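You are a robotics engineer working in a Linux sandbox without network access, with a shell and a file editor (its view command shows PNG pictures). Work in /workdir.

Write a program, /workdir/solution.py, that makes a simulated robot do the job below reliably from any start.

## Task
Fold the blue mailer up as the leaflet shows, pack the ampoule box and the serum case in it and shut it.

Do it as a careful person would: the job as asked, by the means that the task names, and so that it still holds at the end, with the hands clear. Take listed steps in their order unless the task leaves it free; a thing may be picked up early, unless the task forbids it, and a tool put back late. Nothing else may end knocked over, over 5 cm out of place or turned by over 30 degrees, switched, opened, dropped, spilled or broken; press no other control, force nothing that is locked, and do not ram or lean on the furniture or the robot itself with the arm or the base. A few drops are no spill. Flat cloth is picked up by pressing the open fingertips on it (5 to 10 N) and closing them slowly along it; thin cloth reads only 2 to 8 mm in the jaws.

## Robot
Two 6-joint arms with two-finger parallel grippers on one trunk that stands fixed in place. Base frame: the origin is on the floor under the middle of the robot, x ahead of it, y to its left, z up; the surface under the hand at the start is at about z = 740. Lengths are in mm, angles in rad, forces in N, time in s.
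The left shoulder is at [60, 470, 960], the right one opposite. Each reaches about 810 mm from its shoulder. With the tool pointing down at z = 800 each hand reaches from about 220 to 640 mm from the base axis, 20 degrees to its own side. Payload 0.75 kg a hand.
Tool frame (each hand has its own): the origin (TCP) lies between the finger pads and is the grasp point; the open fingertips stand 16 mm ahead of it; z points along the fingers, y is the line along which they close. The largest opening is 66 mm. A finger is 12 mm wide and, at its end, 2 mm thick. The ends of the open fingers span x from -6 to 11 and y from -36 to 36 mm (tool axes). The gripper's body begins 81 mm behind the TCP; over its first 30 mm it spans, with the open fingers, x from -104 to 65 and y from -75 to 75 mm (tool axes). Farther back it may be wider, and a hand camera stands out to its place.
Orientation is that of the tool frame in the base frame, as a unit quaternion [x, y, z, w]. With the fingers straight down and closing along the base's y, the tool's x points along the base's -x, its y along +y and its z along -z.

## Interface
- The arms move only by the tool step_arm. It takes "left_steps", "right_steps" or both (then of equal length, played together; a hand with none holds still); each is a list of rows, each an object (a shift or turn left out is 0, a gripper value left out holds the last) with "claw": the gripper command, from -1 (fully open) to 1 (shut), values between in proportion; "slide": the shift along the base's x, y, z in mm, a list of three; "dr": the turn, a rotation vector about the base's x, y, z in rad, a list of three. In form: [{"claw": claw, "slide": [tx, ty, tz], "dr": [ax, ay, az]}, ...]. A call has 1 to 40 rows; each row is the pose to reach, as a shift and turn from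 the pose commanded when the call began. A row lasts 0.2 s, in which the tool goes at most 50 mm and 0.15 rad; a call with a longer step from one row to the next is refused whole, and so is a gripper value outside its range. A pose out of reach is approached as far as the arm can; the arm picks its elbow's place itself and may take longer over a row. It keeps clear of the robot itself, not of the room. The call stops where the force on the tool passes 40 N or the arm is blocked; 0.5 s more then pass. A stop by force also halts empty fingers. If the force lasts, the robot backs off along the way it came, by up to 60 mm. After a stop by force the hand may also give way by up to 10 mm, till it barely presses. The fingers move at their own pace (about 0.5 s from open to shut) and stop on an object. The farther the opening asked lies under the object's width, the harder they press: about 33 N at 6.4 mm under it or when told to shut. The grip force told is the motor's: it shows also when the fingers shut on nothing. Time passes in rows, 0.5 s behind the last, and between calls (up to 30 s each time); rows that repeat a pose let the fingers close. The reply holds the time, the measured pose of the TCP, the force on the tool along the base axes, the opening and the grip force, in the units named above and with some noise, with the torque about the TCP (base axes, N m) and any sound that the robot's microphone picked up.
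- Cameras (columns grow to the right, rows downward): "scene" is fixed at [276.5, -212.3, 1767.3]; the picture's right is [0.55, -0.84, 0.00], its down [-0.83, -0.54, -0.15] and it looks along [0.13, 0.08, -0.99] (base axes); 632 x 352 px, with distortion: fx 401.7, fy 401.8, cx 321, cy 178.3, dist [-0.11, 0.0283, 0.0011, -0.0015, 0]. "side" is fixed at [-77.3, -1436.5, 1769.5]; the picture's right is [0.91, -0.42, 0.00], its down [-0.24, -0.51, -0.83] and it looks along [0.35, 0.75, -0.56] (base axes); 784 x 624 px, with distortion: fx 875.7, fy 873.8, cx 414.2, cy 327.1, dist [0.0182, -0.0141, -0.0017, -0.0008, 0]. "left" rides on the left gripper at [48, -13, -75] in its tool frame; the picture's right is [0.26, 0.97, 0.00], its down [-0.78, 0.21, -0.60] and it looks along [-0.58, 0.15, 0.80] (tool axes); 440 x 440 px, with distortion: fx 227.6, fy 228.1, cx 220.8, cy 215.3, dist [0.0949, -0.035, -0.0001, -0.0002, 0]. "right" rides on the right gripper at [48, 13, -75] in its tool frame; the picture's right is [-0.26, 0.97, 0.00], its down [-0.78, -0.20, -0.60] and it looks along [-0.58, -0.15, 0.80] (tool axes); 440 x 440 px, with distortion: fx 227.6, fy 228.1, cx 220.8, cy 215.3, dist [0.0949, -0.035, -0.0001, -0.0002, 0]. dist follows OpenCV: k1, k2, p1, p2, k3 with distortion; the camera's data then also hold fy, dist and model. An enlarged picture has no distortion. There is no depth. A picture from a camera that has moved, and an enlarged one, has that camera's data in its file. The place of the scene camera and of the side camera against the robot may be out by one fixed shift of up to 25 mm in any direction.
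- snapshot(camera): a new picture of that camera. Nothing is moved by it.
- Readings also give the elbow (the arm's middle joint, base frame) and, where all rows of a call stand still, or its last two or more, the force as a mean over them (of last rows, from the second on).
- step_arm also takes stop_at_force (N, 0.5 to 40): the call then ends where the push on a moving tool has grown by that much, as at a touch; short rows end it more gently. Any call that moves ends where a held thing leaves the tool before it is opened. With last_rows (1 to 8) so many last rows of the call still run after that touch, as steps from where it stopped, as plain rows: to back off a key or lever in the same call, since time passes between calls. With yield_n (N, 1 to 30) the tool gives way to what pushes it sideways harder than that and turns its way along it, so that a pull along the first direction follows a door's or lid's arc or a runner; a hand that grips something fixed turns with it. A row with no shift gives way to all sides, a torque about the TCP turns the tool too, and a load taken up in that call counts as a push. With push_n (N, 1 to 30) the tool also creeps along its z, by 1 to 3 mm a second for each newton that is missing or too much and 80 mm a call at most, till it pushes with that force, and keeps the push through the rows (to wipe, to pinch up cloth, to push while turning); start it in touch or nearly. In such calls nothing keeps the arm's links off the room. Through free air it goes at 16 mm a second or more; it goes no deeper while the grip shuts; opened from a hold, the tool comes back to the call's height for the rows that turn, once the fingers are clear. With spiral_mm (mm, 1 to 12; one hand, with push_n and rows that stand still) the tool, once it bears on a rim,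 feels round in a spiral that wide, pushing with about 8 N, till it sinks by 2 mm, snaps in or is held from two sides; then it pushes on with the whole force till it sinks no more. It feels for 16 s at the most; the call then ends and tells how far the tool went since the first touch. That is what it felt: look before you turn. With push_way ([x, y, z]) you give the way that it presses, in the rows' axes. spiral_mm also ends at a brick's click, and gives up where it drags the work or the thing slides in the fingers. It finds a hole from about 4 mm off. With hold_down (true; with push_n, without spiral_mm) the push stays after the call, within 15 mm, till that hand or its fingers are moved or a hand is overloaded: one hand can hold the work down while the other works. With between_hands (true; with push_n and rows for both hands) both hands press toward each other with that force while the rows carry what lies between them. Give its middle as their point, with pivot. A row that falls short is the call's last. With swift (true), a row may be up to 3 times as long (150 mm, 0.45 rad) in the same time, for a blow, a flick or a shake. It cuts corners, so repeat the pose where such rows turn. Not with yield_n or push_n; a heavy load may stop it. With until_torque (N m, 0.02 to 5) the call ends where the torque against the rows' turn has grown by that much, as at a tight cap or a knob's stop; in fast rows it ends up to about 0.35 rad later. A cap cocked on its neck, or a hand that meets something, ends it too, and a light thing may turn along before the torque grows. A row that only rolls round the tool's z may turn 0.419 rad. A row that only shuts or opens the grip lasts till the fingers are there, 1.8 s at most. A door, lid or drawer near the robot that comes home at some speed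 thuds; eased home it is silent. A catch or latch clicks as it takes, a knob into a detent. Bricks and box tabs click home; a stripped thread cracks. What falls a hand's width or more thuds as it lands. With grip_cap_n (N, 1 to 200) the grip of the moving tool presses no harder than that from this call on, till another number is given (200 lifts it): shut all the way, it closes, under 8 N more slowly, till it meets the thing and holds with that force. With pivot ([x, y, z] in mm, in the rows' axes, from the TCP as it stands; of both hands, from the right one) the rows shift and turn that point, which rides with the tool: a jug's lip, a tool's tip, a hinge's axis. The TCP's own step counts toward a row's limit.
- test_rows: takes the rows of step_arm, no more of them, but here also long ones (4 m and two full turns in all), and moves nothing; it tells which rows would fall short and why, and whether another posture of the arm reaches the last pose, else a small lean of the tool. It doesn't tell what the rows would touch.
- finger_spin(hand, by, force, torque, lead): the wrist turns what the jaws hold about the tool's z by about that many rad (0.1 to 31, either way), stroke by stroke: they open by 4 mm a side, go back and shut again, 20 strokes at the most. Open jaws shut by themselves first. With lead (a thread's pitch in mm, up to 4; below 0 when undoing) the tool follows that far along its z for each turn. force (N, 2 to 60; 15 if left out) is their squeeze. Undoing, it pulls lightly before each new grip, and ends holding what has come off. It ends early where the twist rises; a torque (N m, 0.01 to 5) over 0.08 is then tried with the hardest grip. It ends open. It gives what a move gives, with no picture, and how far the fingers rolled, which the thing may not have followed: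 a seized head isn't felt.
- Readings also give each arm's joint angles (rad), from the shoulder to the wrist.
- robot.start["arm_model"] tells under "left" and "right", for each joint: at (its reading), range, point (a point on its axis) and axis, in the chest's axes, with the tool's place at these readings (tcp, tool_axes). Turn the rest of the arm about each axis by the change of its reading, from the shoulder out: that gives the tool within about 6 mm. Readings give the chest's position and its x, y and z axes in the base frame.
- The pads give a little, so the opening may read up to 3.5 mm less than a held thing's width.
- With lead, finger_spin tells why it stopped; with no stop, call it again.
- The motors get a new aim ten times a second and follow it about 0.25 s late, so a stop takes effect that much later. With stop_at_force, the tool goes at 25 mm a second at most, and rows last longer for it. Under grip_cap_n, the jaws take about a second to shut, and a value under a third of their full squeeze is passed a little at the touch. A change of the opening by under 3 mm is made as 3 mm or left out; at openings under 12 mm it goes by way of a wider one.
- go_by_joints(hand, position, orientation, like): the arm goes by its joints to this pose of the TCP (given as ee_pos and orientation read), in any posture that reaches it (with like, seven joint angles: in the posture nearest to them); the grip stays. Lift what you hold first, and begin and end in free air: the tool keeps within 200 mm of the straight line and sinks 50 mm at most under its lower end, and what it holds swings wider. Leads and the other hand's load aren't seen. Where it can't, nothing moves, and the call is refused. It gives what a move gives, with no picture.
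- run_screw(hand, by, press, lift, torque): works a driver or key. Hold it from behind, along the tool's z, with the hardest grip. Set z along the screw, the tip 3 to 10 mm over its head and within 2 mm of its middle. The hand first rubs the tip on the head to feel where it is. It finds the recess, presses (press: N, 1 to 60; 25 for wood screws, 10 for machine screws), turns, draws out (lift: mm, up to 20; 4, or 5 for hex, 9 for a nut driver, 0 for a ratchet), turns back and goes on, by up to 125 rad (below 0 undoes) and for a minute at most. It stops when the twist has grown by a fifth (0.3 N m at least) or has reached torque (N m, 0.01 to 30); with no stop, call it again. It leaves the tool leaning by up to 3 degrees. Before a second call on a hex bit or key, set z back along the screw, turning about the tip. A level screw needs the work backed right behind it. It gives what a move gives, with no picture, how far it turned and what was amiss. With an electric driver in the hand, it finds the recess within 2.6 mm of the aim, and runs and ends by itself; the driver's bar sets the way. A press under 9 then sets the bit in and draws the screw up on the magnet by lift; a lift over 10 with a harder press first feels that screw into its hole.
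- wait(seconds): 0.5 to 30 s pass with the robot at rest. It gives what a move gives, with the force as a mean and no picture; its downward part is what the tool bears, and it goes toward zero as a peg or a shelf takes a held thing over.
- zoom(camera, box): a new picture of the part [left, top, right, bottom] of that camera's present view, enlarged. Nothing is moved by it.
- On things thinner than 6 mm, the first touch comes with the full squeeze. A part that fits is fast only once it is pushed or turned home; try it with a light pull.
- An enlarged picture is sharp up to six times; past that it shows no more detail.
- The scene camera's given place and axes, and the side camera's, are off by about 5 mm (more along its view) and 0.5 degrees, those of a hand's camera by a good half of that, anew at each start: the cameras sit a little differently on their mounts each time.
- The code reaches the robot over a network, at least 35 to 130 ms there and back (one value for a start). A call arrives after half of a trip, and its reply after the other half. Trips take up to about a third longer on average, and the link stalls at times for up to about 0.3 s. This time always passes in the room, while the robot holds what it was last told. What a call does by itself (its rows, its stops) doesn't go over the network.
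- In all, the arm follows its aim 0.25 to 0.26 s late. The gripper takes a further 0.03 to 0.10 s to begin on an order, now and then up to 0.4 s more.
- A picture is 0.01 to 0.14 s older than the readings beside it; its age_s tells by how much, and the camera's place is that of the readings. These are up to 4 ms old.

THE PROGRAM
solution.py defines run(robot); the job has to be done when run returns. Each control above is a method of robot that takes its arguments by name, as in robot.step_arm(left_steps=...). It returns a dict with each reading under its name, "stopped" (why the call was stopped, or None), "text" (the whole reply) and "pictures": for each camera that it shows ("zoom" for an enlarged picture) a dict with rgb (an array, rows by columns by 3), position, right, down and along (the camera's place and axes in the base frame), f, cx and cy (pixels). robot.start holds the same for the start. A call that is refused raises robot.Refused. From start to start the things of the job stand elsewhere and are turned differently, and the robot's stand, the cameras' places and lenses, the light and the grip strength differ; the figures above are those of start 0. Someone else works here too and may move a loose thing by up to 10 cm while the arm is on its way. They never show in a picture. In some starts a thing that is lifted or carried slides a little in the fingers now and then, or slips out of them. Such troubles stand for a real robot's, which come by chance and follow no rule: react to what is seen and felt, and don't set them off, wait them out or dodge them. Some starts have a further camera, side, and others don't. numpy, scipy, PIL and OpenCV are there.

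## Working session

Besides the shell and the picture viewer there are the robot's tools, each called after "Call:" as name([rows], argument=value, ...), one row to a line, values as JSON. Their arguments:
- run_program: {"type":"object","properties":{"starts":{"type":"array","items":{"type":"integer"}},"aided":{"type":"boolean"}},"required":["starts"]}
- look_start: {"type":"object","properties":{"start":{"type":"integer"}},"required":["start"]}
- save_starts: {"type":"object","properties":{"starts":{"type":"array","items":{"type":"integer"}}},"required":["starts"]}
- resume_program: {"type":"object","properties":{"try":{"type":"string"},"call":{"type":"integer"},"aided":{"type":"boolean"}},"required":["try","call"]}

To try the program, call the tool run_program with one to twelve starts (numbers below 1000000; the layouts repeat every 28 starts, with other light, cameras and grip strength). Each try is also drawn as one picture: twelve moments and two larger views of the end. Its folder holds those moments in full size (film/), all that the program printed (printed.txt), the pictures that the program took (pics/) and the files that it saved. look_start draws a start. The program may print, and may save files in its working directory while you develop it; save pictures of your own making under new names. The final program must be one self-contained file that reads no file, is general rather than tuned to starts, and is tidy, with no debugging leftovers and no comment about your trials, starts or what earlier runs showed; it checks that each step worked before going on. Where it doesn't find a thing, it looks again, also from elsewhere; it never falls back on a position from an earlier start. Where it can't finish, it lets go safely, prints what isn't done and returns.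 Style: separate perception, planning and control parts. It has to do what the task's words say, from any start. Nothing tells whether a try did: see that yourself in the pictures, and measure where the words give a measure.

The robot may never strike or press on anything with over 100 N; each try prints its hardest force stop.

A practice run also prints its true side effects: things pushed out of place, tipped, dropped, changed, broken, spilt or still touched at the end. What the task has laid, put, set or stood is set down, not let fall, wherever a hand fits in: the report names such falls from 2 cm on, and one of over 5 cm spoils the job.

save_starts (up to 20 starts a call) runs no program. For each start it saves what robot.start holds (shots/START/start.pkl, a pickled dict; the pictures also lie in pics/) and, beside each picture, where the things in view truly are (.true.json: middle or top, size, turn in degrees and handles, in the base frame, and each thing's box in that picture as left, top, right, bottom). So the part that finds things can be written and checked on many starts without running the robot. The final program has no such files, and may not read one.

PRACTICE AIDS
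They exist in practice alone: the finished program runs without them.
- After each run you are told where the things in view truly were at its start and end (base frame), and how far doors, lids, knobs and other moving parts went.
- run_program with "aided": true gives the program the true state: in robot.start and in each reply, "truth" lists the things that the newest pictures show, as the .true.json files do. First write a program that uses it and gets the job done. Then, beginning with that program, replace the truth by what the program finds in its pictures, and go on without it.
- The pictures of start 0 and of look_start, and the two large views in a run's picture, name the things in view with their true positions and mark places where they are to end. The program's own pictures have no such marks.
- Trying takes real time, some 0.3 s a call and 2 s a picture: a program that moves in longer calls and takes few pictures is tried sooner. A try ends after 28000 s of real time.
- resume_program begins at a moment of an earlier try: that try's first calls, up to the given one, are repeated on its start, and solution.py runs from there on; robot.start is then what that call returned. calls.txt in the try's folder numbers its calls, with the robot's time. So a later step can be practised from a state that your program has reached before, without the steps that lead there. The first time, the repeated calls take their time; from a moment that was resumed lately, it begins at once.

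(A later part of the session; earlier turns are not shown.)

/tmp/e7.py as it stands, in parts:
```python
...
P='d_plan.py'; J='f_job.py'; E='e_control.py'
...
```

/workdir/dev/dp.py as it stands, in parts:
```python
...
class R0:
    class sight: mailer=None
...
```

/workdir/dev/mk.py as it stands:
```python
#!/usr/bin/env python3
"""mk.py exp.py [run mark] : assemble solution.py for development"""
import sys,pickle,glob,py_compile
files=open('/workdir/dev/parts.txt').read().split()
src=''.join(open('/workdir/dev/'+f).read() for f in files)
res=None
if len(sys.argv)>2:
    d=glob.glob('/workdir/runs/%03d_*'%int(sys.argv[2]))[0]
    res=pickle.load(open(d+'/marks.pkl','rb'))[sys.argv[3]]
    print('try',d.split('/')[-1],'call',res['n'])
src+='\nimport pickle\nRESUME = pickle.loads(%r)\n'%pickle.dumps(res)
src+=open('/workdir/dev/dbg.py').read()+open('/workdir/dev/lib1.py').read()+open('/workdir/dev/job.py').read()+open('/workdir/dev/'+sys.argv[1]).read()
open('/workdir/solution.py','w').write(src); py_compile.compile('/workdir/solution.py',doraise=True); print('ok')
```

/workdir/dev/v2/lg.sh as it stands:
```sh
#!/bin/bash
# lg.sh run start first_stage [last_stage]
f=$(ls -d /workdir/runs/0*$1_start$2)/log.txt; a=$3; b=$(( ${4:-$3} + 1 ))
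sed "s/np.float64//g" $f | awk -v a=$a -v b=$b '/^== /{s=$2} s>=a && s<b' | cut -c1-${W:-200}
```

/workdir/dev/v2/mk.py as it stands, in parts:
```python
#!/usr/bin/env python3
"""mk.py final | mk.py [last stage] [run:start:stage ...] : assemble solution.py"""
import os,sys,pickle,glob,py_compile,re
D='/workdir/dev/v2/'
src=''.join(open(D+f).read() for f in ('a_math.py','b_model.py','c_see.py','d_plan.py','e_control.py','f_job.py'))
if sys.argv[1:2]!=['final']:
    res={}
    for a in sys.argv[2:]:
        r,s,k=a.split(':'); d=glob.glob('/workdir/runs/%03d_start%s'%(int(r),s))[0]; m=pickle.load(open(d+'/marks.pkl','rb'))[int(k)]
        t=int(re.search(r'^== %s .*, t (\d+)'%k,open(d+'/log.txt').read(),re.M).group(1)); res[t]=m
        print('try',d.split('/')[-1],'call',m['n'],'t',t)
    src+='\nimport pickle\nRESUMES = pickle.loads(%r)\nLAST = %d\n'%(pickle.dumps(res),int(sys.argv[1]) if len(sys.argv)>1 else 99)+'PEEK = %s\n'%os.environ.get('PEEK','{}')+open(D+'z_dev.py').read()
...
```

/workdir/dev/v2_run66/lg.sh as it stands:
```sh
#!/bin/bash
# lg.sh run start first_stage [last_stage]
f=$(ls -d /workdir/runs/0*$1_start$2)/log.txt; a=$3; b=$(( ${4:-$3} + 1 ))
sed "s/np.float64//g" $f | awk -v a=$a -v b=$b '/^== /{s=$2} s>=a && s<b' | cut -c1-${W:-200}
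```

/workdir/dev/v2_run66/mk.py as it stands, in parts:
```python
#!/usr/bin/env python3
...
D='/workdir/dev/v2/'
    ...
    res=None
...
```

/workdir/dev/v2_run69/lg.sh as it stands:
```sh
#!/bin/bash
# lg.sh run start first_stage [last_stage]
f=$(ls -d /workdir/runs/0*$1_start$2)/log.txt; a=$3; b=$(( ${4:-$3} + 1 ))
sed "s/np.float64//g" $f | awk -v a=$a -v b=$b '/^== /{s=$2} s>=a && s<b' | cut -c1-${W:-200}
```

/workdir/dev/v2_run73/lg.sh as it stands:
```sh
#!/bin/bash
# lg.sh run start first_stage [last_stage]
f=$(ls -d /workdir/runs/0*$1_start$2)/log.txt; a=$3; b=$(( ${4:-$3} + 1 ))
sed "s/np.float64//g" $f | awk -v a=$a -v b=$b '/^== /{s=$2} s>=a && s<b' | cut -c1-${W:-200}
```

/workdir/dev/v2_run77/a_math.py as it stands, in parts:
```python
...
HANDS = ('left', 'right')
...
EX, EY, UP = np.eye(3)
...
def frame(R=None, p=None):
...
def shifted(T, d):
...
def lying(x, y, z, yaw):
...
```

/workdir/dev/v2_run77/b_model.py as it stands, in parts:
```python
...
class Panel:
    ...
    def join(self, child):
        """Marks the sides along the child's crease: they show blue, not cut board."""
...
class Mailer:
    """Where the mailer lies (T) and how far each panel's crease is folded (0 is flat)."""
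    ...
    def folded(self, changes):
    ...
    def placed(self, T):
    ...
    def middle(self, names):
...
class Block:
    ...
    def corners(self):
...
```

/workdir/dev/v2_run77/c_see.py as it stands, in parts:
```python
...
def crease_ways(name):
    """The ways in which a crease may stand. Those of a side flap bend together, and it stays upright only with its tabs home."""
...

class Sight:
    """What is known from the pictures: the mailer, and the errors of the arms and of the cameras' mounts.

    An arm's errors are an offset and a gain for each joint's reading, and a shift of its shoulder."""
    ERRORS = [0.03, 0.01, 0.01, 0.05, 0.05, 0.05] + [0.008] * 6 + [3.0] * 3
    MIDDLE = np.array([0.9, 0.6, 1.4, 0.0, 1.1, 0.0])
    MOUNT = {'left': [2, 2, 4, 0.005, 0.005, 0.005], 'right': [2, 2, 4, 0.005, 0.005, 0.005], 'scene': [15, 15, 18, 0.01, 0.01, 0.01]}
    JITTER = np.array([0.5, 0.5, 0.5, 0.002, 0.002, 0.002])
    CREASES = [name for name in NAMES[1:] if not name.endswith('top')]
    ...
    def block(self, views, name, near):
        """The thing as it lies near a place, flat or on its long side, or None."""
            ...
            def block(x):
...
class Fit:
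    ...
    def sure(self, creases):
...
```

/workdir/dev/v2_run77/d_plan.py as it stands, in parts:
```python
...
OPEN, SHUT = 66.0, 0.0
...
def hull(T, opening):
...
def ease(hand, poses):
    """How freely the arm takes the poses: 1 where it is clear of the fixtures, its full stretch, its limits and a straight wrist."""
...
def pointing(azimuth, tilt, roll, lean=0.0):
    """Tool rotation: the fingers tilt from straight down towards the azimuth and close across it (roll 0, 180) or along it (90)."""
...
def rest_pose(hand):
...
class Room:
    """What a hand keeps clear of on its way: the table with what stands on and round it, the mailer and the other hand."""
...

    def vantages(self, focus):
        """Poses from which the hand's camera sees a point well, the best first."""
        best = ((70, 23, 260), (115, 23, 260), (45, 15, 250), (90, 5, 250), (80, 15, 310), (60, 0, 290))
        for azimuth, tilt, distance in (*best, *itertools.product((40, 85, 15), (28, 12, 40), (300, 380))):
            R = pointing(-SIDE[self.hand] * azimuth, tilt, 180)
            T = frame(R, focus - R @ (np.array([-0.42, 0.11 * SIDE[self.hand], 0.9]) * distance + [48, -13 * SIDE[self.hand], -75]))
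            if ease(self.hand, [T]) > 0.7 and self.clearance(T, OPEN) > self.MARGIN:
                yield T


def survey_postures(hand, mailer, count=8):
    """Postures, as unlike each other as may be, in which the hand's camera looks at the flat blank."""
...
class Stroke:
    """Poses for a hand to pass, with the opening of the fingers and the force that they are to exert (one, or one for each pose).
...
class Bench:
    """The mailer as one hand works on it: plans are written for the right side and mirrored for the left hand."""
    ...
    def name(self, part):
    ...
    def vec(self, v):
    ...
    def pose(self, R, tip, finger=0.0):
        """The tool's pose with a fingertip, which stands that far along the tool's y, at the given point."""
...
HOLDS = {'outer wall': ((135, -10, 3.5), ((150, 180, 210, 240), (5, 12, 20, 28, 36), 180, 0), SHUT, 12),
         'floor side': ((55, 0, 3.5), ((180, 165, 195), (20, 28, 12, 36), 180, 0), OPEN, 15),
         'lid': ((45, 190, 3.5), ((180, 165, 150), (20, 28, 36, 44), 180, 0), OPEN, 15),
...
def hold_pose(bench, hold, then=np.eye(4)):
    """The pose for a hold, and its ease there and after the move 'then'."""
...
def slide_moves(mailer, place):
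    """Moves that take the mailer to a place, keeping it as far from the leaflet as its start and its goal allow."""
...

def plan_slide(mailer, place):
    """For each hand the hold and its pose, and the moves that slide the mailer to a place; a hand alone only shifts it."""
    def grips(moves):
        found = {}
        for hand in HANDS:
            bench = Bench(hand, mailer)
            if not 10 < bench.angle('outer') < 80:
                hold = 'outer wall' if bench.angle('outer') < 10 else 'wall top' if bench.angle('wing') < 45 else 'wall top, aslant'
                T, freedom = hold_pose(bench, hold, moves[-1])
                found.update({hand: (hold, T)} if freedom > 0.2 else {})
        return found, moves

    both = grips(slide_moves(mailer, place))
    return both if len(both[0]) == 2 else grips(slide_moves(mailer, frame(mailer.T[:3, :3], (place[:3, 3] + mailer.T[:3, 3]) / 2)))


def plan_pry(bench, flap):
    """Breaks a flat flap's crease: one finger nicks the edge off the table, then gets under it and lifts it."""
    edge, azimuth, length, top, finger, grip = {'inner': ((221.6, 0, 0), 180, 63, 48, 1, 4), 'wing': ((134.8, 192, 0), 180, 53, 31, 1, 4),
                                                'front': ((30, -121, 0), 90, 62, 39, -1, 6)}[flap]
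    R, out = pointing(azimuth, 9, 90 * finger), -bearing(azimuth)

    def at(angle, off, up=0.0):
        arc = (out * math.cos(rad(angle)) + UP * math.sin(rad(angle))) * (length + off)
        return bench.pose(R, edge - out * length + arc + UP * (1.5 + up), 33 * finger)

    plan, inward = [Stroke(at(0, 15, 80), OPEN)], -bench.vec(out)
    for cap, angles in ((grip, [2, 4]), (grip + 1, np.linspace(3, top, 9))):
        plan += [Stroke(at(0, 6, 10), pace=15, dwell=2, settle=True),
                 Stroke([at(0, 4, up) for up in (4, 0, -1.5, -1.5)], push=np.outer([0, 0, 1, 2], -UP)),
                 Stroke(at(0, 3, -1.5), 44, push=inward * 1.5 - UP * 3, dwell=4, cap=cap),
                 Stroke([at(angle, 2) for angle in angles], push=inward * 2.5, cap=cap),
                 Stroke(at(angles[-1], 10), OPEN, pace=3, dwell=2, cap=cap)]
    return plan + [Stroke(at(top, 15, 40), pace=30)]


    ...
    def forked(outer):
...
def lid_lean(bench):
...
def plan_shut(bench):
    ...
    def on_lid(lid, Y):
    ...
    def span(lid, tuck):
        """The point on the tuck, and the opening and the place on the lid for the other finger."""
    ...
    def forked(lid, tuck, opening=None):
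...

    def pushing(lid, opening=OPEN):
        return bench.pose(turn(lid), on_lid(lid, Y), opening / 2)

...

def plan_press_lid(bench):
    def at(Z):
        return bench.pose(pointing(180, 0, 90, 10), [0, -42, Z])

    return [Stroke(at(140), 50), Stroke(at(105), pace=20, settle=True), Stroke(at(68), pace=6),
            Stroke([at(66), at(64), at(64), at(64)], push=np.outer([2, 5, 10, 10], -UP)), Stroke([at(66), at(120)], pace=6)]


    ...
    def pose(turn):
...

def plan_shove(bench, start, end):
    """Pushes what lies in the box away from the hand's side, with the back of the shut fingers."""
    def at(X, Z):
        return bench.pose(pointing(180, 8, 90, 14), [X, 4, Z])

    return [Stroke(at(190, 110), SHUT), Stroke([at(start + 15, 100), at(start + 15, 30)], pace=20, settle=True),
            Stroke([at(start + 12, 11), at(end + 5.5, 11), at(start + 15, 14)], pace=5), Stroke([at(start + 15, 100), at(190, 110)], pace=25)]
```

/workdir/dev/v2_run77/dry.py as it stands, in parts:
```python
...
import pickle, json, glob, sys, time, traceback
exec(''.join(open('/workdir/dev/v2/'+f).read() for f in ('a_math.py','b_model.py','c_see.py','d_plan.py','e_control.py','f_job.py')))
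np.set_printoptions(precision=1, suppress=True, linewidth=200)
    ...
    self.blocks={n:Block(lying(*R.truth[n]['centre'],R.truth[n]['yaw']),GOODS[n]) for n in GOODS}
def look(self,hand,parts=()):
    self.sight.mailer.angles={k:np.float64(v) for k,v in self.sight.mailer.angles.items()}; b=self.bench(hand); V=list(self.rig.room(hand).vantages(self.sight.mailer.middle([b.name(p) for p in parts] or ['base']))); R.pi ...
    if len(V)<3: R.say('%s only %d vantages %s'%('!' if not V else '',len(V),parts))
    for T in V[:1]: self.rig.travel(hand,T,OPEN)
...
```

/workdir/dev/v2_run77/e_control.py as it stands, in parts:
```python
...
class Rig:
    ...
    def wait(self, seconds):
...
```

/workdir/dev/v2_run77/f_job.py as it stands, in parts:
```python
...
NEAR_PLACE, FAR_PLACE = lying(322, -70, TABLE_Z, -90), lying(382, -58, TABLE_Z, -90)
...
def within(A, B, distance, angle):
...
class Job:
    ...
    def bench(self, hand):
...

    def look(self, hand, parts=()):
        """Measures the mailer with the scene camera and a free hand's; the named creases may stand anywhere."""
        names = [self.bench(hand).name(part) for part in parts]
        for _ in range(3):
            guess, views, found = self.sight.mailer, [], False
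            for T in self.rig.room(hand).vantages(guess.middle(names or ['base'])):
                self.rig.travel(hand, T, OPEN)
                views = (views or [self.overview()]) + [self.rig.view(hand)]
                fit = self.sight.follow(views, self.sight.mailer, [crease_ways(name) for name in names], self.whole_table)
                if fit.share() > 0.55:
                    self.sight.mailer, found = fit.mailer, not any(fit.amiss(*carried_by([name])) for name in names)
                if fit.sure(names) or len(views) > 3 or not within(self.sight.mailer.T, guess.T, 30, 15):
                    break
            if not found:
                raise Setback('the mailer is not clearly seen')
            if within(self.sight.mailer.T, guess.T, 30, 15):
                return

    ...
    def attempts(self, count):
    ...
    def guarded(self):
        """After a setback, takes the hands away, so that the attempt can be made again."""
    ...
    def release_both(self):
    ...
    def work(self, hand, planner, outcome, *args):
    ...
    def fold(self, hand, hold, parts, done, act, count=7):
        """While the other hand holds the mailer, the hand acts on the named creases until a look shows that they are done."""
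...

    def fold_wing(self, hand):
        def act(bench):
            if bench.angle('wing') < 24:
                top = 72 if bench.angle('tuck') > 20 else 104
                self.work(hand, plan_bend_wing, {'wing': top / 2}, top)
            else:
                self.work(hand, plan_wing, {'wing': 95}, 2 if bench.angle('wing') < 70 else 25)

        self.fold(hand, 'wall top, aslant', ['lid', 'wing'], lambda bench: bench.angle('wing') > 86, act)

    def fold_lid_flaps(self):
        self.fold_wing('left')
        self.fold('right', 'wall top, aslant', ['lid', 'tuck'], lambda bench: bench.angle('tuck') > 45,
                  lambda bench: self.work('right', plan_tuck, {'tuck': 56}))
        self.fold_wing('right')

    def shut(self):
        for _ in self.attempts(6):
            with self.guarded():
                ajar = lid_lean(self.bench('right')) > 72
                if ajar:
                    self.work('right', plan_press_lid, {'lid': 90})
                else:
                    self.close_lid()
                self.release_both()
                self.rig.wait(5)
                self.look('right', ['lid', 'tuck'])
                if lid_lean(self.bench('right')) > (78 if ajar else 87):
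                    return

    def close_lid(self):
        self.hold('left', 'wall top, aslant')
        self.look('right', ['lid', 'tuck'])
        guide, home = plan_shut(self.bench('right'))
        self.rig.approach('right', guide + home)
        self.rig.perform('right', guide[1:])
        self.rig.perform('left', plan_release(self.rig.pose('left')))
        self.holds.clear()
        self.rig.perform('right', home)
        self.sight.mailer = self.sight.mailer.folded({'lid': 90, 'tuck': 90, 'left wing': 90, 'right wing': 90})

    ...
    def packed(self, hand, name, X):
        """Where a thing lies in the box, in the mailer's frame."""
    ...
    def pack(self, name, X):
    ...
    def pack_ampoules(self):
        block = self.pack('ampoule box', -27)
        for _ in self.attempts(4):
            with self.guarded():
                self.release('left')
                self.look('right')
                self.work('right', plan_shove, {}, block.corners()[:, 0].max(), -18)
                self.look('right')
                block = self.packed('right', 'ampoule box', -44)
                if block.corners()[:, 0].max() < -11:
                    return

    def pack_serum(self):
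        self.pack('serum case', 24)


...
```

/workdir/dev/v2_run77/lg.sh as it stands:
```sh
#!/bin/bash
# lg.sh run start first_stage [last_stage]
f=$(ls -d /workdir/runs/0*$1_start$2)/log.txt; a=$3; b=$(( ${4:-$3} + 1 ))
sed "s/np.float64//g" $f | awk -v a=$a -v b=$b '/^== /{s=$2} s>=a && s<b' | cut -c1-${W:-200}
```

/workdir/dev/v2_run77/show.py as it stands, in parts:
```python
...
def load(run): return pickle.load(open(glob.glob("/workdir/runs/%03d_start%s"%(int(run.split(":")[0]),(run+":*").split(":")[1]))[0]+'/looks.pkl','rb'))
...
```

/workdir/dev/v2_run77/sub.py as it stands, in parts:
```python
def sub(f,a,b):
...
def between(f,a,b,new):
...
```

```bash
cd /workdir/dev/v2; cut -c1-170 /workdir/runs/078*/log.txt; sed -n '70,118p;158,187p;231,240p;311,367p;426,444p' c_see.py
```

```text
== 12 shutting the lid (call 671, t 0)
 674 look r v2 sh 0.91 0.87~1.1 0.94~0.6 at 385 -62 -91 err -0.0 1.9 0.1 lid=-3/-1 tuck=52/53
   off        t 1491 {'lid': 80.6, 'tuck': 97.2, 'back': 90.3, 'front': 89.5, 'left wing': 103.0, 'right wing': 90.9}
   waited     t 1494 {'lid': 80.6, 'tuck': 97.2, 'back': 90.3, 'front': 89.5, 'left wing': 103.0, 'right wing': 90.9}
   waited     t 1505 {'lid': 80.6, 'tuck': 97.2, 'back': 90.3, 'front': 89.5, 'left wing': 103.0, 'right wing': 90.9}
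   waited     t 1526 {'lid': 80.6, 'tuck': 97.2, 'back': 90.3, 'front': 89.5, 'left wing': 103.0, 'right wing': 90.9}
   pressed    t 1547 {'lid': 82.6, 'tuck': 95.7, 'back': None, 'front': 89.5, 'left wing': 105.1, 'right wing': 90.9}
   held 8     t 1556 {'lid': 91.4, 'tuck': 88.2, 'back': None, 'front': 89.4, 'left wing': 134.7, 'right wing': 90.9}
   off        t 1559 {'lid': 91.4, 'tuck': 88.2, 'back': None, 'front': 89.4, 'left wing': 134.7, 'right wing': 90.9}
   waited     t 1563 {'lid': 91.4, 'tuck': 88.2, 'back': None, 'front': 89.4, 'left wing': 134.7, 'right wing': 90.9}
   waited     t 1573 {'lid': 91.4, 'tuck': 88.2, 'back': None, 'front': 89.4, 'left wing': 134.7, 'right wing': 90.9}
   waited     t 1594 {'lid': 91.4, 'tuck': 88.2, 'back': None, 'front': 89.4, 'left wing': 134.7, 'right wing': 90.9}
   pressed    t 1599 {'lid': 91.4, 'tuck': 88.1, 'back': None, 'front': 89.4, 'left wing': 134.7, 'right wing': 90.9}
   held 30    t 1630 {'lid': 91.4, 'tuck': 88.2, 'back': None, 'front': 89.4, 'left wing': 134.7, 'right wing': 90.9}
   off        t 1633 {'lid': 91.4, 'tuck': 88.2, 'back': None, 'front': 89.4, 'left wing': 134.7, 'right wing': 90.9}
   waited     t 1636 {'lid': 91.4, 'tuck': 88.2, 'back': None, 'front': 89.4, 'left wing': 134.7, 'right wing': 90.9}
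   waited     t 1647 {'lid': 91.4, 'tuck': 88.2, 'back': None, 'front': 89.4, 'left wing': 134.7, 'right wing': 90.9}
   waited     t 1668 {'lid': 91.4, 'tuck': 88.2, 'back': None, 'front': 89.4, 'left wing': 134.7, 'right wing': 90.9}
   pressed    t 1673 {'lid': 91.4, 'tuck': 88.2, 'back': None, 'front': 89.4, 'left wing': 134.7, 'right wing': 90.9}
   held 60    t 1734 {'lid': 91.4, 'tuck': 88.1, 'back': None, 'front': 89.5, 'left wing': 134.7, 'right wing': 90.8}
   off        t 1738 {'lid': 91.4, 'tuck': 88.2, 'back': None, 'front': 89.5, 'left wing': 134.7, 'right wing': 90.8}
   waited     t 1741 {'lid': 91.4, 'tuck': 88.2, 'back': None, 'front': 89.5, 'left wing': 134.7, 'right wing': 90.8}
   waited     t 1752 {'lid': 91.4, 'tuck': 88.2, 'back': None, 'front': 89.5, 'left wing': 134.7, 'right wing': 90.8}
   waited     t 1772 {'lid': 91.4, 'tuck': 88.2, 'back': None, 'front': 89.5, 'left wing': 134.7, 'right wing': 90.8}
The mailer is folded, packed and shut.
 739 WITHDRAW it did not come out right
end call 742 t 1782 cpu 4
class View:
    """A picture, balanced so that the table is grey, and prepared for finding blue borders and the things to pack."""

    def __init__(self, name, cam, grey, joints=None):
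        self.name, self.cam, self.joints = name, cam, joints
        self.rgb = cv2.GaussianBlur(cam.rgb.astype(np.float32), (0, 0), 0.7) * (160 / grey).astype(np.float32)
        self.blue = blueness(self.rgb)
        dark = ((self.rgb.max(2) < 85) & (self.blue < 0.27)).astype(np.uint8)
        self.robot = cv2.dilate(cv2.morphologyEx(dark, cv2.MORPH_OPEN, np.ones((7, 7))), np.ones((5, 5))).astype(np.float32)

    def borders(self, mailer, eye, only=None):
        """The model's visible borders of blue: panel numbers, points on the flat blank, pixels, and normals out of the blue."""
        cam, pick = self.cam, np.isin(EDGE_PANEL, [NAMES.index(name) for name in only or NAMES])
        frames = inv(eye) @ np.array(list(mailer.frames().values()))
        panel, flat = EDGE_PANEL[pick], EDGE_POINT[pick]
        at = np.einsum('nij,nj->ni', frames[panel, :3, :3], flat) + frames[panel, :3, 3]
        along = np.einsum('nij,nj->ni', frames[panel, :3, :3], EDGE_TANGENT[pick])
        px = cam.pixels(at)
        keep = (at[:, 2] > 20) & (np.hypot(at[:, 0], at[:, 1]) < 1.4 * at[:, 2]) & (px > 3).all(1) & (px < cam.size - 4).all(1)
        panel, flat, at, along, px = panel[keep], flat[keep], at[keep], along[keep], px[keep]
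        across = np.cross(at, along)
        across /= np.linalg.norm(across, axis=1, keepdims=True)
        normal = cam.pixels(at + along * 0.2) - px
        normal = normal[:, ::-1] * [1, -1] / (np.linalg.norm(normal, axis=1, keepdims=True) + 1e-9)
        normal *= np.sign(((cam.pixels(at + across * 0.2) - px) * normal).sum(1))[:, None]
        pixel = np.maximum(at[:, 2] / cam.K[0, 0], 0.3)[:, None]
        kind, depth = mailer.cast(eye[:3, 3], np.vstack([at + across * pixel * k for k in (-2.0, -0.4, 0.4, 2.0)]) @ eye[:3, :3].T)
        blue, depth = kind.reshape(4, -1) == BLUE, depth.reshape(4, -1)
        unhidden = np.minimum(depth[1], depth[2]) > 1 - 6 / np.linalg.norm(at, axis=1)
        keep = (blue[0] == blue[1]) & (blue[2] == blue[3]) & (blue[1] != blue[2]) & unhidden
        normal *= np.where(blue[1], 1, -1)[:, None]
        return panel[keep], flat[keep], px[keep], normal[keep]

    def match(self, px, normal, reach):
        """How far along each normal the blue ends, whether such an end is seen, and whether the point is in plain view."""
        if not len(px):
            return np.zeros(0), np.zeros(0, bool), np.zeros(0, bool)
        s = np.arange(-reach - 3, reach + 3.1, 0.5)
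        at = px[:, None] + normal[:, None] * s[None, :, None]
        blue, robot = sample(self.blue, at), sample(self.robot, at)
        fall = np.nan_to_num(blue[:, :-6] - blue[:, 6:])
        fall[(blue[:, :-6] < 0.3) | (blue[:, 6:] > 0.38) | ~(robot[:, 6:] < 0.5)] = 0
        i = np.clip(np.argmax(fall * (1 - 0.4 * (s[3:-3] / (reach + 1)) ** 2), axis=1), 3, fall.shape[1] - 4)
        rows = np.arange(len(px))[:, None]
        window = i[:, None] + 3 + np.arange(-5, 6)
        step = np.maximum(np.nan_to_num(blue[rows, window[:, :-1]] - blue[rows, window[:, 1:]]), 0) ** 2
        where = (step * (s[window[:, :-1]] + 0.25)).sum(1) / (step.sum(1) + 1e-9)
        return where, fall[rows[:, 0], i] > 0.18, robot[:, len(s) // 2] < 0.5

def fit_borders(views, state, spread, reaches, only=None):
    """Parameters x with state(x) = (mailer, camera poses) that lay the model's borders on the pictures' borders.

    Returns x, its standard errors, and for each view and panel the counts of border points in plain view and of those that fit."""
    def relative(x):
        mailer, eyes = state(x)
        return np.array([inv(eye) for eye in eyes])[:, None] @ np.array(list(mailer.frames().values()))

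    x, spread = np.zeros(len(spread)), np.asarray(spread, float)
    for reach in reaches:
        (mailer, eyes), frames = state(x), relative(x)
        slopes = np.array([(relative(x + d * 1e-3) - frames) / 1e-3 for d in np.diag(spread)])
        counts, r, J = np.zeros((len(views), len(NAMES), 2)), [], []
        for k, (view, eye) in enumerate(zip(views, eyes)):
            panel, flat, px, normal = view.borders(mailer, eye, only)
            where, seen, plain = view.match(px, normal, reach)
            np.add.at(counts[k], panel, np.column_stack([plain | seen, seen & (np.abs(where) < 1.8)]))
            panel, flat = panel[seen], np.column_stack([flat[seen], np.ones(seen.sum())])
            at = np.einsum('nij,nj->ni', frames[k, panel, :3], flat)
            lever = np.column_stack([((view.cam.pixels(at + d * 0.01) - px[seen]) * normal[seen]).sum(1) / 0.01 for d in np.eye(3)])
            r.append(-where[seen])
            J.append(np.einsum('ni,pnij,nj->np', lever, slopes[:, k, panel, :3], flat))
        r, J, z, dz = np.concatenate(r), np.vstack(J), x / spread, np.zeros(len(x))
        for soft in np.geomspace(reach / 2, max(0.7, reach / 8), 5):
            w = 0.5 / (1 + ((r + J @ dz) / soft) ** 2) ** 2 / max(1.0, soft) ** 2
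            H = J.T @ (J * w[:, None]) + np.eye(len(x))
            dz = -np.linalg.solve(H, J.T @ (w * r) + z)
        x = (z + dz) * spread
    return x, np.sqrt(np.diag(np.linalg.inv(H))) * spread, counts

def crease_ways(name):
    """The ways in which a crease may stand. Those of a side flap bend together, and it stays upright only with its tabs home."""
    if name.endswith('outer'):
        side = name.split()[0]
        pairs = [(0, upper) for upper in range(0, 30, 4)] + [(outer, upper) for outer in range(10, 72, 6) for upper in range(0, 130, 12)]
        return [{name: outer, side + ' top': upper * share, side + ' inner': upper * (1 - share)}
                for outer, upper, share in [(*pair, 0.65) for pair in pairs] + [(90, 180, 0.5)]]
    low, high, step = {'back': (0, 98, 2.5), 'front': (0, 100, 5), 'lid': (-9, 94, 3), 'ear': (-42, 135, 6)}.get(name.split()[-1], (-15, 125, 5))
    return [{name: angle} for angle in np.arange(low, high, step)]

    def refine(self, views, mailer, slack, give, reaches, only=None):
        """Fits the mailer's place (within slack) and its creases (give: how far each may be off)."""
        eyes, n = [self.eye(view) for view in views], 3 + len(give)

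        def state(x):
            folded = mailer.moved(x).folded({name: mailer.angles[name] + d for name, d in zip(give, x[3:])})
            return folded, [eye @ nudge(x[n + 6 * k:]) for k, eye in enumerate(eyes)]

        spread = np.concatenate([[slack, slack, slack / 120], list(give.values()), np.tile(self.JITTER, len(views))])
        x, error, counts = fit_borders(views, state, spread, reaches, only)
        return Fit(state(x)[0], dict(zip(['x', 'y', 'yaw', *give], error)), counts.sum(0))

    def score(self, views, mailer, only, reach=4):
        """Border points that are seen where the model has them, less those that are missed."""
        total = 0.0
        for view in views:
            _, _, px, normal = view.borders(mailer, self.eye(view), only)
            where, seen, plain = view.match(px, normal, reach)
            total += (seen * (1.6 - (where / (reach + 1)) ** 2) - 0.6 * (plain | seen)).sum()
        return total

    def settle(self, views, mailer, doubts):
        """Fits the mailer from a guess; each doubt lists the ways in which some creases may stand, and the best is taken."""
        doubted = carried_by(name for ways in doubts for name in ways[0])
        sure = [name for name in NAMES if name not in doubted]
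        give = {name: 3.0 if abs(mailer.angles[name]) > 3 or name in doubted else 0.7 for name in self.CREASES}
        mailer = self.refine(views, mailer, 8, give, [18, 10, 5], sure).mailer
        for ways in doubts:
            moving = carried_by(ways[0])
            mailer = max((mailer.folded(way) for way in ways), key=lambda m: self.score(views, m, moving))
        return self.refine(views, mailer, 3, give, [8, 5, 3, 3])

    def doubt_misfits(self, views, fit):
        """Doubts the creases whose panels are not seen where the fit has them."""
        amiss = dict.fromkeys(name.replace('inner', 'outer') for name in self.CREASES if fit.amiss(name))
        return max(fit, self.settle(views, fit.mailer, [crease_ways(name) for name in amiss]), key=Fit.merit) if amiss else fit

    def regain(self, views, guess, doubts, table):
        """Seeks the mailer anew: it may have been pushed or turned, and its walls and lid may have sprung back."""
        stances = [{}]
        if guess.angles['right outer'] > 80:
            stances += [{'lid': angle} for angle in (0, 48, 90) if abs(angle - guess.angles['lid']) > 15]
        elif guess.angles['back'] > 10:
            stances += [{'back': angle} for angle in (5, 25, 45, 60, 75, 89)]
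        give = {name: 9.0 if guess.angles[name] > 10 else 1.0 for name in self.CREASES}
        starts = [self.search(table, guess.folded(stance), 150, 51)[0] for stance in stances]
        starts += [starts[0].moved([0, 0, rad(turn)]) for turn in (-9, 9)]
        fits = sorted((self.refine(views, start, 15, give, [24, 16, 10, 6, 4]) for start in starts), key=Fit.merit)
        return max((self.doubt_misfits(views, self.settle(views, fit.mailer, doubts)) for fit in fits[-3:]), key=Fit.merit)

    def follow(self, views, guess, doubts, whole_table):
        """As settle; where the mailer isn't as guessed, it is sought in the view that whole_table gives."""
        fit = self.settle(views, guess, doubts)
        if fit.share() < 0.62:
            fit = max(fit, self.regain(views, guess, doubts, whole_table()), key=Fit.merit)
        return self.doubt_misfits(views, fit)

class Fit:
    """A fitted mailer, with the standard errors and, for each panel, the counts of borders in view and of those that fit."""

    def __init__(self, mailer, error, counts):
        self.mailer, self.error, self.counts = mailer, error, counts

    def share(self, names=NAMES):
        shown, fitting = self.counts[[NAMES.index(name) for name in names]].sum(0)
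        return fitting / (shown + 3)

    def amiss(self, *names):
        shown, fitting = self.counts[[NAMES.index(name) for name in names]].sum(0)
        return shown > 12 and fitting < 0.45 * shown

    def sure(self, creases):
        return self.share() > 0.7 and all(self.error[name] < 1.5 and self.share(carried_by([name])) > 0.55 for name in creases)

    def merit(self):
        return self.counts.sum(0) @ [-0.4, 1]
```

```bash
cd /workdir/dev/v2
for s in 14 15 16 18 19 20 21 22 23 24 25; do echo -n "$s: "; W=200 ./lg.sh 77 $s 11 | grep -oE " (LW|RW|tuck)=[-0-9]+|> (left|right) (wing|bend_wing|tuck) ?[(0-9]*" | sed 's/> left //; s/> right //; s/bend_wing.*/B/; s/^tuck *$/T/; s/wing (/w/' | tr -d '\n' | cut -c1-170; echo; done; for s in 16 23 25 18; do echo $s; grep "close_lid" /workdir/runs/077_start$s/strokes.txt | sed 's/np.float64//g; s/shut.close_lid//; s/  */ /g' | sed -n '3p;5,7p' | cut -c1-120; done
```

```text
14:  LW=-1B LW=48w2 LW=90 tuck=2T tuck=52 RW=-3B RW=32w2 RW=89

15:  LW=-0B LW=48w2 LW=96 tuck=1T tuck=54 RW=-2B RW=32w2 RW=95

16:  LW=1B LW=48w2 LW=90 tuck=1T tuck=53 RW=-3B RW=32w2 RW=91

18:  LW=-1B LW=49w2 LW=90 tuck=12T tuck=52 RW=-3B RW=33w2 RW=89

19:  LW=-0B LW=48w2 LW=100 tuck=0T tuck=52 RW=-2B RW=33w2 RW=89

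20:  LW=-2B LW=46w2 LW=93 tuck=-1T tuck=53 RW=-3B RW=31w2 RW=94

21:  LW=-1B LW=47w2 LW=93 tuck=-0T tuck=53 RW=-2B RW=33w2 RW=90

22:  LW=-0B LW=48w2 LW=89 tuck=-0T tuck=52 RW=-3B RW=32w2 RW=88

23:  LW=-0B LW=48w2 LW=90 tuck=-0T tuck=53 RW=-2B RW=33w2 RW=93 RW=88 RW=90

24:  LW=-1B LW=48w2 LW=94 tuck=1T tuck=53 RW=-3B RW=33w2 RW=99

25:  LW=-1B LW=47w2 LW=91 tuck=0T tuck=52 RW=-3B RW=32w2 RW=88

16
732 r 2 tcp [ 23.3 -29.6 103. ] off [-2.5 -1.8 3.9] F [ 1. -1.9 7.3] op 48.6 other 22
734 r 0 tcp [ 25.1 -33.9 100. ] off [-0.6 1.5 3.4] F [-6.5 5.6 -2.3] op 66.0 other 9
735 r 1 tcp [ 20.9 -33.6 96.7] off [-4.9 8.7 24.9] F [ 6.8 0.4 23.4] op 66.0 other 7
736 r 2 tcp [ 20.6 -33.4 96.6] off [-11. 12.3 35. ] F [ 1.1 2. 33.6] op 66.0 other 6
23
885 r 2 tcp [ 20.9 -32.1 97.4] off [-4.8 -1.4 4.7] F [-1.5 -2.1 7. ] op 53.0 other 25
887 r 0 tcp [ 22.6 -31.1 94.9] off [-3.2 5.1 4.1] F [-9.5 6.3 1.6] op 66.0 other 8
888 r 1 tcp [ 18.9 -31.2 90.2] off [-6.9 9.9 22.5] F [ 6.7 -0.7 26.7] op 65.1 other 7
889 r 2 tcp [ 18.7 -32.4 90. ] off [-13.1 11.9 32.7] F [ 3.5 0.6 30.5] op 64.7 other 6
25
770 r 2 tcp [ 21.7 -30. 98.5] off [-4. -0.1 4.2] F [-0.7 -1.7 9. ] op 53.4 other 25
772 r 0 tcp [ 22.6 -31.5 95.7] off [-3.2 4.6 3.3] F [-7.5 4.7 0.1] op 66.1 other 9
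773 r 1 tcp [ 19.3 -33.8 90.2] off [-6.4 7.7 21.5] F [ 8.5 -2.1 25.4] op 65.2 other 8
774 r 2 tcp [ 19. -34.5 90.2] off [-12.7 10.1 31.6] F [ 6.5 -0.1 30.2] op 65.0 other 5
18
709 r 2 tcp [ 21.1 -32.4 99.5] off [-4.7 -2.9 3.8] F [-1.1 -1.9 8. ] op 50.9 other 23
711 r 0 tcp [ 23.3 -35.2 96.6] off [-2.5 0.8 3.1] F [-7.1 5.8 -0.4] op 66.0 other 8
712 r 1 tcp [ 23. -42.4 72.9] off [-2.8 -0.6 3.3] F [-1.6 0.2 5.1] op 66.0 other 7
713 r 2 tcp [ 25.6 -43.8 66.5] off [-5.8 1.4 6.7] F [ 1. 1.1 10. ] op 66.0 other 7
```

```bash
cd /workdir/dev/v2; cat > /tmp/e3.py <<'E'
from sub import *
f='f_job.py'; d='d_plan.py'; c='c_see.py'
sub(c,"class Sight:",'''def closing_ways():
    """The ways in which the lid may stand once it has been pushed over; a tuck that is inside leans on the front wall."""
    return [{'lid': angle, 'tuck': 65 if angle < 62 else 88 + 0.87 * (91 - angle)} for angle in np.arange(-8, 93, 3)]


class Sight:''')
sub(d,'''    def vantages(self, focus):
        """Poses from which the hand's camera sees a point well, the best first."""
        best = ((70, 23, 260), (115, 23, 260), (45, 15, 250), (90, 5, 250), (80, 15, 310), (60, 0, 290))
''','''    def vantages(self, focus, low=False):
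        """Poses from which the hand's camera sees a point well, the best first; low ones show heights better."""
        best = ((70, 23, 260), (115, 23, 260), (45, 15, 250), (90, 5, 250), (80, 15, 310), (60, 0, 290))
        best = ((90, 42, 290), (115, 38, 280), (135, 28, 270)) * low + best
''')
sub(f,'''    def look(self, hand, parts=()):
        """Measures the mailer with the scene camera and a free hand's; the named creases may stand anywhere."""
        names = [self.bench(hand).name(part) for part in parts]
''','''    def look(self, hand, parts=(), closing=False):
        """Measures the mailer with the scene camera and a free hand's; the named creases may stand anywhere."""
        names = [self.bench(hand).name(part) for part in parts]
        doubts = [closing_ways()] if closing else [crease_ways(name) for name in names]
''')
sub(f,"vantages(guess.middle(names or ['base'])):","vantages(guess.middle(names or ['base']), closing):")
sub(f,"self.sight.mailer, [crease_ways(name) for name in names], self.whole_table)","self.sight.mailer, doubts, self.whole_table)")
sub(f,"if fit.sure(names) or len(views) > 3 or","if fit.sure(names) and not closing or len(views) > 3 or")
between(f,"    def fold_wing(self, hand):","    def fold_lid_flaps",'''    def fold_wing(self, hand, limit):
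        """Folds a wing to a right angle; one that goes past the limit would come down on the goods, and is bent back."""
        limits = [limit, limit + 3, 135]

        def act(bench):
            angle = bench.angle('wing')
            if angle < 24:
                top = 72 if bench.angle('tuck') > 20 else 104
                self.work(hand, plan_bend_wing, {'wing': top / 2}, top)
            elif angle < 90:
                self.work(hand, plan_wing, {'wing': 95}, 2 if angle < 70 else 15)
            else:
                limits.pop(0)
                self.work(hand, plan_bend_wing, {'wing': 92}, 88 - 0.8 * (angle - 92))

        self.fold(hand, 'wall top, aslant', ['lid', 'wing'], lambda bench: 86 < bench.angle('wing') < limits[0], act, 10)

''')
sub(f,"self.fold_wing('left')","self.fold_wing('left', 97)")
sub(f,"self.fold_wing('right')","self.fold_wing('right', 135)")
between(f,"    def shut(self):","    def close_lid",'''    def shut(self):
        for attempt in self.attempts(7):
            with self.guarded():
                if self.shaken:
                    self.look('right', ['lid'], closing=True)
                if lid_lean(self.bench('right')) > 65:
                    self.work('right', plan_press_lid, {'lid': 90, 'tuck': 88})
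                else:
                    self.close_lid()
                self.release_both()
                self.rig.wait(5)
                self.look('right', ['lid'], closing=True)
                if lid_lean(self.bench('right')) > (87 if attempt < 3 else 84):
                    return

''')
between(d,"    def pushing(lid, opening=OPEN):","def plan_press_lid",'''    def pushing(lid, opening=OPEN, lean=4):
        """The rear finger is on the lid; the front one rises and goes ahead, so that it misses the front wall's edge."""
        return bench.pose(pointing(180, 12, 0, lean), on_lid(lid, Y + np.interp(lid, [70, 86], [0, 12])), opening / 2)

    first, widen = forked(lid, tuck, 56), np.linspace(opening, OPEN, 4)
    guide = [Stroke(shifted(first, bench.vec([60, 15, 50])), 56), Stroke(shifted(first, UP * 30), pace=20, settle=True),
             Stroke([forked(lid, angle, 56) for angle in np.linspace(tuck, 95, 5)]),
             Stroke([forked(*key) for key in keys], [span(*key)[1] for key in keys])]
    home = [Stroke([pushing(68, *key) for key in zip(widen, (16, 12, 8, 4))], widen), Stroke([pushing(angle) for angle in np.linspace(70, 90, 8)]),
            Stroke(pushing(90), push=-UP * 8, dwell=15), Stroke([pushing(88), shifted(pushing(88), UP * 25)], pace=5),
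            Stroke(shifted(pushing(88), UP * 80), pace=20)]
    return guide, home


''')
sub(d,"""    return [Stroke(at(140), 50), Stroke(at(105), pace=20, settle=True), Stroke(at(68), pace=6),
            Stroke([at(66), at(64), at(64), at(64)], push=np.outer([2, 5, 10, 10], -UP)), Stroke([at(66), at(120)], pace=6)]""",
"""    return [Stroke(at(150), 50), Stroke(at(120), pace=20, settle=True), Stroke(at(68), pace=6),
            Stroke([at(66), at(64), at(64), at(64)], push=np.outer([2, 5, 10, 10], -UP), dwell=35), Stroke([at(66), at(120)], pace=6)]""")
between(d,"def plan_shove(","        return bench.pose(pointing(180, 8, 90, 14)",'''def plan_shove(bench, block, end):
    """Pushes a block in the box away from the hand's side until its near face is at end, with the back of the shut fingers."""
    start = block.corners()[:, 0].max()

    def at(X, Z):
''')
sub(d,"pointing(180, 8, 90, 14), [X, 4, Z])","pointing(180, 8, 90, 14), [X, np.clip(block.T[1, 3] + 3, -12, 16), Z])")
sub(f,"plan_shove, {}, block.corners()[:, 0].max(), -18)","plan_shove, {}, block, -14)")
sub(f,"self.packed('right', 'ampoule box', -44)","self.packed('right', 'ampoule box', -40)")
sub(f,"block.corners()[:, 0].max() < -11","block.corners()[:, 0].max() < -8.5")
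sub(f,"self.pack('serum case', 24)","self.pack('serum case', 25)")
sub(d,"""         'floor side':""","""         'back ear': ((112, 92, 3.5), ((150, 180, 210, 240), (5, 12, 20, 28, 36), 180, 0), SHUT, 12),
         'floor side':""")
between(d,"def plan_slide(mailer, place):","def plan_pry",'''def sliding_holds(bench):
    """The holds under which a hand can slide the mailer as it is now folded, the best first."""
    if bench.angle('outer') < 10:
        return ['outer wall', 'back ear'] if bench.angle('back') < 3 else ['outer wall']
    if bench.angle('outer') > 80:
        return ['wall top' if bench.angle('wing') < 45 else 'wall top, aslant']
    return []


def plan_slide(mailer, place):
    """For each hand the hold and its pose, and the moves that slide the mailer to a place; a hand alone only shifts it."""
    def grips(moves):
        found = {}
        for hand in HANDS:
            for hold in sliding_holds(Bench(hand, mailer)):
                T, freedom = hold_pose(Bench(hand, mailer), hold, moves[-1])
                if freedom > 0.2:
                    found[hand] = hold, T
                    break
        return found, moves

    both = grips(slide_moves(mailer, place))
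    return both if len(both[0]) == 2 else grips(slide_moves(mailer, frame(mailer.T[:3, :3], (place[:3, 3] + mailer.T[:3, 3]) / 2)))


''')
sub('dry.py',"def look(self,hand,parts=()):","def look(self,hand,parts=(),closing=False):")
E
PYTHONPATH=. python3 /tmp/e3.py
cat > t_slide.py <<'E'
exec(''.join(open('/workdir/dev/v2/'+f).read() for f in ('a_math.py','b_model.py','c_see.py','d_plan.py','e_control.py','f_job.py')))
import pickle,sys
from multiprocessing import Pool
src=open('/workdir/dev/v2/e_control.py').read()
start=pickle.load(open('/workdir/shots/3/start.pkl','rb'))
def one(k):
    g=np.random.default_rng(k); p=(g.uniform(270,400),g.uniform(-230,0),g.uniform(-136,-44)); m=Mailer(lying(p[0],p[1],740,p[2])); log=[]
    for _ in range(4):
        if within(m.T,NEAR_PLACE,9,3): break
        grips,moves=plan_slide(m,NEAR_PLACE); log.append(''.join(h[0]+v[0][0] for h,v in grips.items()))
        if not grips or len(grips)==1 and within(m.T,NEAR_PLACE,9,180): break
        worst=min(ease(h,[mv@T for mv in moves[::2]]) for h,(_,T) in grips.items())
        if worst<0: log.append('!%.1f'%worst)
        m=m.placed(moves[-1]@m.T)
    try: [survey_postures(h,Mailer(lying(p[0],p[1],740,p[2]))) for h in HANDS]
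    except Unreachable: log.append('!survey')
    return np.round(p).tolist(),log,within(m.T,NEAR_PLACE,9,3)
E
grep -n "^ARMS\|ARMS\[.*=\|ARMS =" *.py | head -3; grep -n "ARMS" t_mc.py | head -3; grep -n "vantages" dry.py | cut -c1-60; timeout 500 python3 dry.py 3 2>&1 | cut -c1-150 | grep -v "hands [12]" | tail
```

```text
a_math.py:184:ARMS = {h: Kinematics(h) for h in HANDS}
dry.py:29:                w['jump']=min(w['jump'],-np.abs(q-q0).max()); w['q4']=min(w['q4'],q[4]); w['limit']=min(w['limit'],ARMS[h].margin(q)); w['reach']=min(w['reach'],606-np.linalg.norm(ARMS[h].links(q)[1]-ARMS[h].shoulder))
t_cal2.py:32:        T=ARMS[v.name].forward(v.joints); d=e@nudge(y)@inv(e); res.append(np.linalg.norm(apply(d,T[:3,3])-T[:3,3]))
35:            Q=[q for q in ARMS[h].solutions(T) if q[4]>0]
36:            w.append((Q[0][4],ARMS[h].margin(Q[0]),606-np.linalg.norm(ARMS[h].links(Q[0])[1]-ARMS[h].shoulder),off_fixtures(hull(T,OPEN)),i) if Q else (9,9,-1,99,i))
50:    self.sight.mailer.angles={k:np.float64(v) for k,v in 
51:    if len(V)<3: R.say('%s only %d vantages %s'%('!' if n
start 3
   fold_front: ['right'] ['stand 9.52']
   pack_ampoules/release/travel: route left short 0.07
   fold_lid_flaps/fold_wing/hold/release_both/release/travel: route right short 0.05
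The mailer is folded, packed and shut.
  calls 397 rows 4356 pics 102 cpu 16
```

```bash
cd /workdir/dev/v2; cat >> t_slide.py <<'E'
import collections
with Pool(min(8,__import__('os').cpu_count())) as P: R=P.map(one,range(160))
print(collections.Counter(' '.join(l) for _,l,_ in R).most_common(14))
for r in R:
    if not r[2] or any('!' in x for x in r[1]): print(r)
m=Mailer(FAR_PLACE).folded({k:90 for k in Sight.CREASES})
room=Room('right',m,hull(rest_pose('left'),66),None)
for T in list(room.vantages(m.middle(['lid']),True))[:4]: print(np.round(T[:3,3]),np.round(T[:3,2],2))
E
time timeout 560 python3 t_slide.py 2>&1 | cut -c1-400 | tail -30
```

```text
[('loro', 126), ('lorb', 16), ('lbro', 13), ('rb lorb', 2), ('ro loro', 2), ('', 1)]
[ 364. -237.  891.] [ 0.    0.67 -0.74]
[ 436. -214.  899.] [-0.26  0.56 -0.79]
[ 468. -166.  920.] [-0.33  0.33 -0.88]
[ 328. -164.  925.] [ 0.13  0.37 -0.92]
real	0m10.331s
user	0m17.803s
sys	0m0.085s
```

```bash
cd /workdir/dev/v2; ./mk.py 12 77:19:12
```

```text
try 077_start19 call 670 t 1460
ok
```

Call:
resume_program(try="077_start19", call=670, aided=true)

```text
start 19: the program ran to its end; ended at 1614 s after 55 calls; force stops 0; side effects: none; picture: runs/079_start19/film.png
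truly, at the start (base frame, mm): blue mailer middle [337.0, -164.0, 741.0], turned -88.0 degrees; ampoule box middle [343.0, 179.0, 749.0], turned -134.0 degrees; blue mailer inside top [341.0, -164.0, 743.0], turned -88.0 degrees; serum case middle [422.0, -454.0, 749.0], turned 160.0 degrees; blue mailer left outer wall middle [332.0, -40.0, 741.0], turned to -0.0 degrees (shut 90.0, open 0.0); blue mailer left wall top middle [330.0, -6.0, 741.0], turned to 0.0 degrees (shut 90.0, open 0.0); blue mailer left front ear middle [244.0, -52.0, 741.0], turned to -0.0 degrees (shut 90.0, open 0.0); blue mailer left inner wall middle [329.0, 27.0, 741.0], turned to 0.0 degrees (shut 90.0, open 0.0); blue mailer left back ear middle [420.0, -44.0, 741.0], turned to 0.0 degrees (shut 90.0, open 0.0); blue mailer front wall middle [248.0, -168.0, 741.0], turned to 0.0 degrees (shut 90.0, open 0.0); blue mailer right wall top middle [343.0, -322.0, 741.0], turned to 0.0 degrees (shut 90.0, open 0.0); blue mailer back wall middle [427.0, -160.0, 741.0], turned to -0.0 degrees (shut 90.0, open 0.0); blue mailer right outer wall middle [342.0, -288.0, 741.0], turned to -0.0 degrees (shut 90.0, open 0.0); blue mailer right inner wall middle [345.0, -355.0, 741.0], turned to 0.0 degrees (shut 90.0, open 0.0); blue mailer right back ear middle [430.0, -276.0, 741.0], turned to 0.0 degrees (shut 90.0, open 0.0); blue mailer right front ear middle [254.0, -284.0, 741.0], turned to -0.0 degrees (shut 90.0, open 0.0)
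truly, at the end (base frame, mm): blue mailer middle [382.0, -63.0, 741.0], turned -91.0 degrees; ampoule box middle [392.0, -43.0, 752.0], turned 179.0 degrees; blue mailer inside top [386.0, -63.0, 743.0], turned -91.0 degrees; serum case middle [388.0, -95.0, 752.0], turned -1.0 degrees; scrap tray middle [360.0, 410.0, 755.0], turned -90.0 degrees; element middle [310.0, 555.0, 762.0], turned -90.0 degrees; clogged element middle [460.0, 560.0, 762.0], turned -90.0 degrees; blue mailer right wall top middle [380.0, -153.0, 802.0], turned to 92.9 degrees (shut 90.0, open 0.0); blue mailer right outer wall middle [380.0, -156.0, 772.0], turned to 89.6 degrees (shut 90.0, open 0.0); blue mailer right inner wall middle [380.0, -149.0, 772.0], turned to 86.4 degrees (shut 90.0, open 0.0); blue mailer right lid wing middle [381.0, -144.0, 778.0], turned to 90.9 degrees (shut 90.0, open 0.0); blue mailer right back ear middle [412.0, -154.0, 770.0], turned to 89.5 degrees (shut 90.0, open 0.0); blue mailer lid middle [382.0, -63.0, 800.0], turned to 91.1 degrees (shut 90.0, open 0.0); blue mailer front wall middle [323.0, -61.0, 772.0], turned to 89.2 degrees (shut 90.0, open 0.0); blue mailer tuck flap middle [326.0, -62.0, 771.0], turned to 88.5 degrees (shut 90.0, open 0.0)
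truly, parts that move: blue mailer left outer wall turns from 90 (shut) to 0 (open) degrees: -0 at the start, -0 to 89.9 on the way, 89.6 at the end; blue mailer left wall top turns from 90 (shut) to 0 (open) degrees: 0 at the start, 0 to 93 on the way, 91.9 at the end; blue mailer left front ear turns from 90 (shut) to 0 (open) degrees: -0 at the start, -0 to 89.6 on the way, 89.5 at the end; blue mailer left inner wall turns from 90 (shut) to 0 (open) degrees: 0 at the start, 0 to 87.4 on the way, 87.4 at the end; blue mailer left back ear turns from 90 (shut) to 0 (open) degrees: 0 at the start, 0 to 89.6 on the way, 89.6 at the end; blue mailer front wall turns from 90 (shut) to 0 (open) degrees: 0 at the start, 0 to 89.7 on the way, 89.2 at the end; blue mailer right wall top turns from 90 (shut) to 0 (open) degrees: 0 at the start, 0 to 93.6 on the way, 92.9 at the end; blue mailer back wall turns from 90 (shut) to 0 (open) degrees: -0 at the start, -0 to 91.3 on the way, 91.2 at the end
 722 look r v4 sh 0.98 0.91~0.5 at 381 -61 -91 err -0.5 1.6 -0.2 lid=91/91 *LW=90/101
The mailer is folded, packed and shut.
 722 WITHDRAW it did not come out right
end call 725 t 1614 cpu 18
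```

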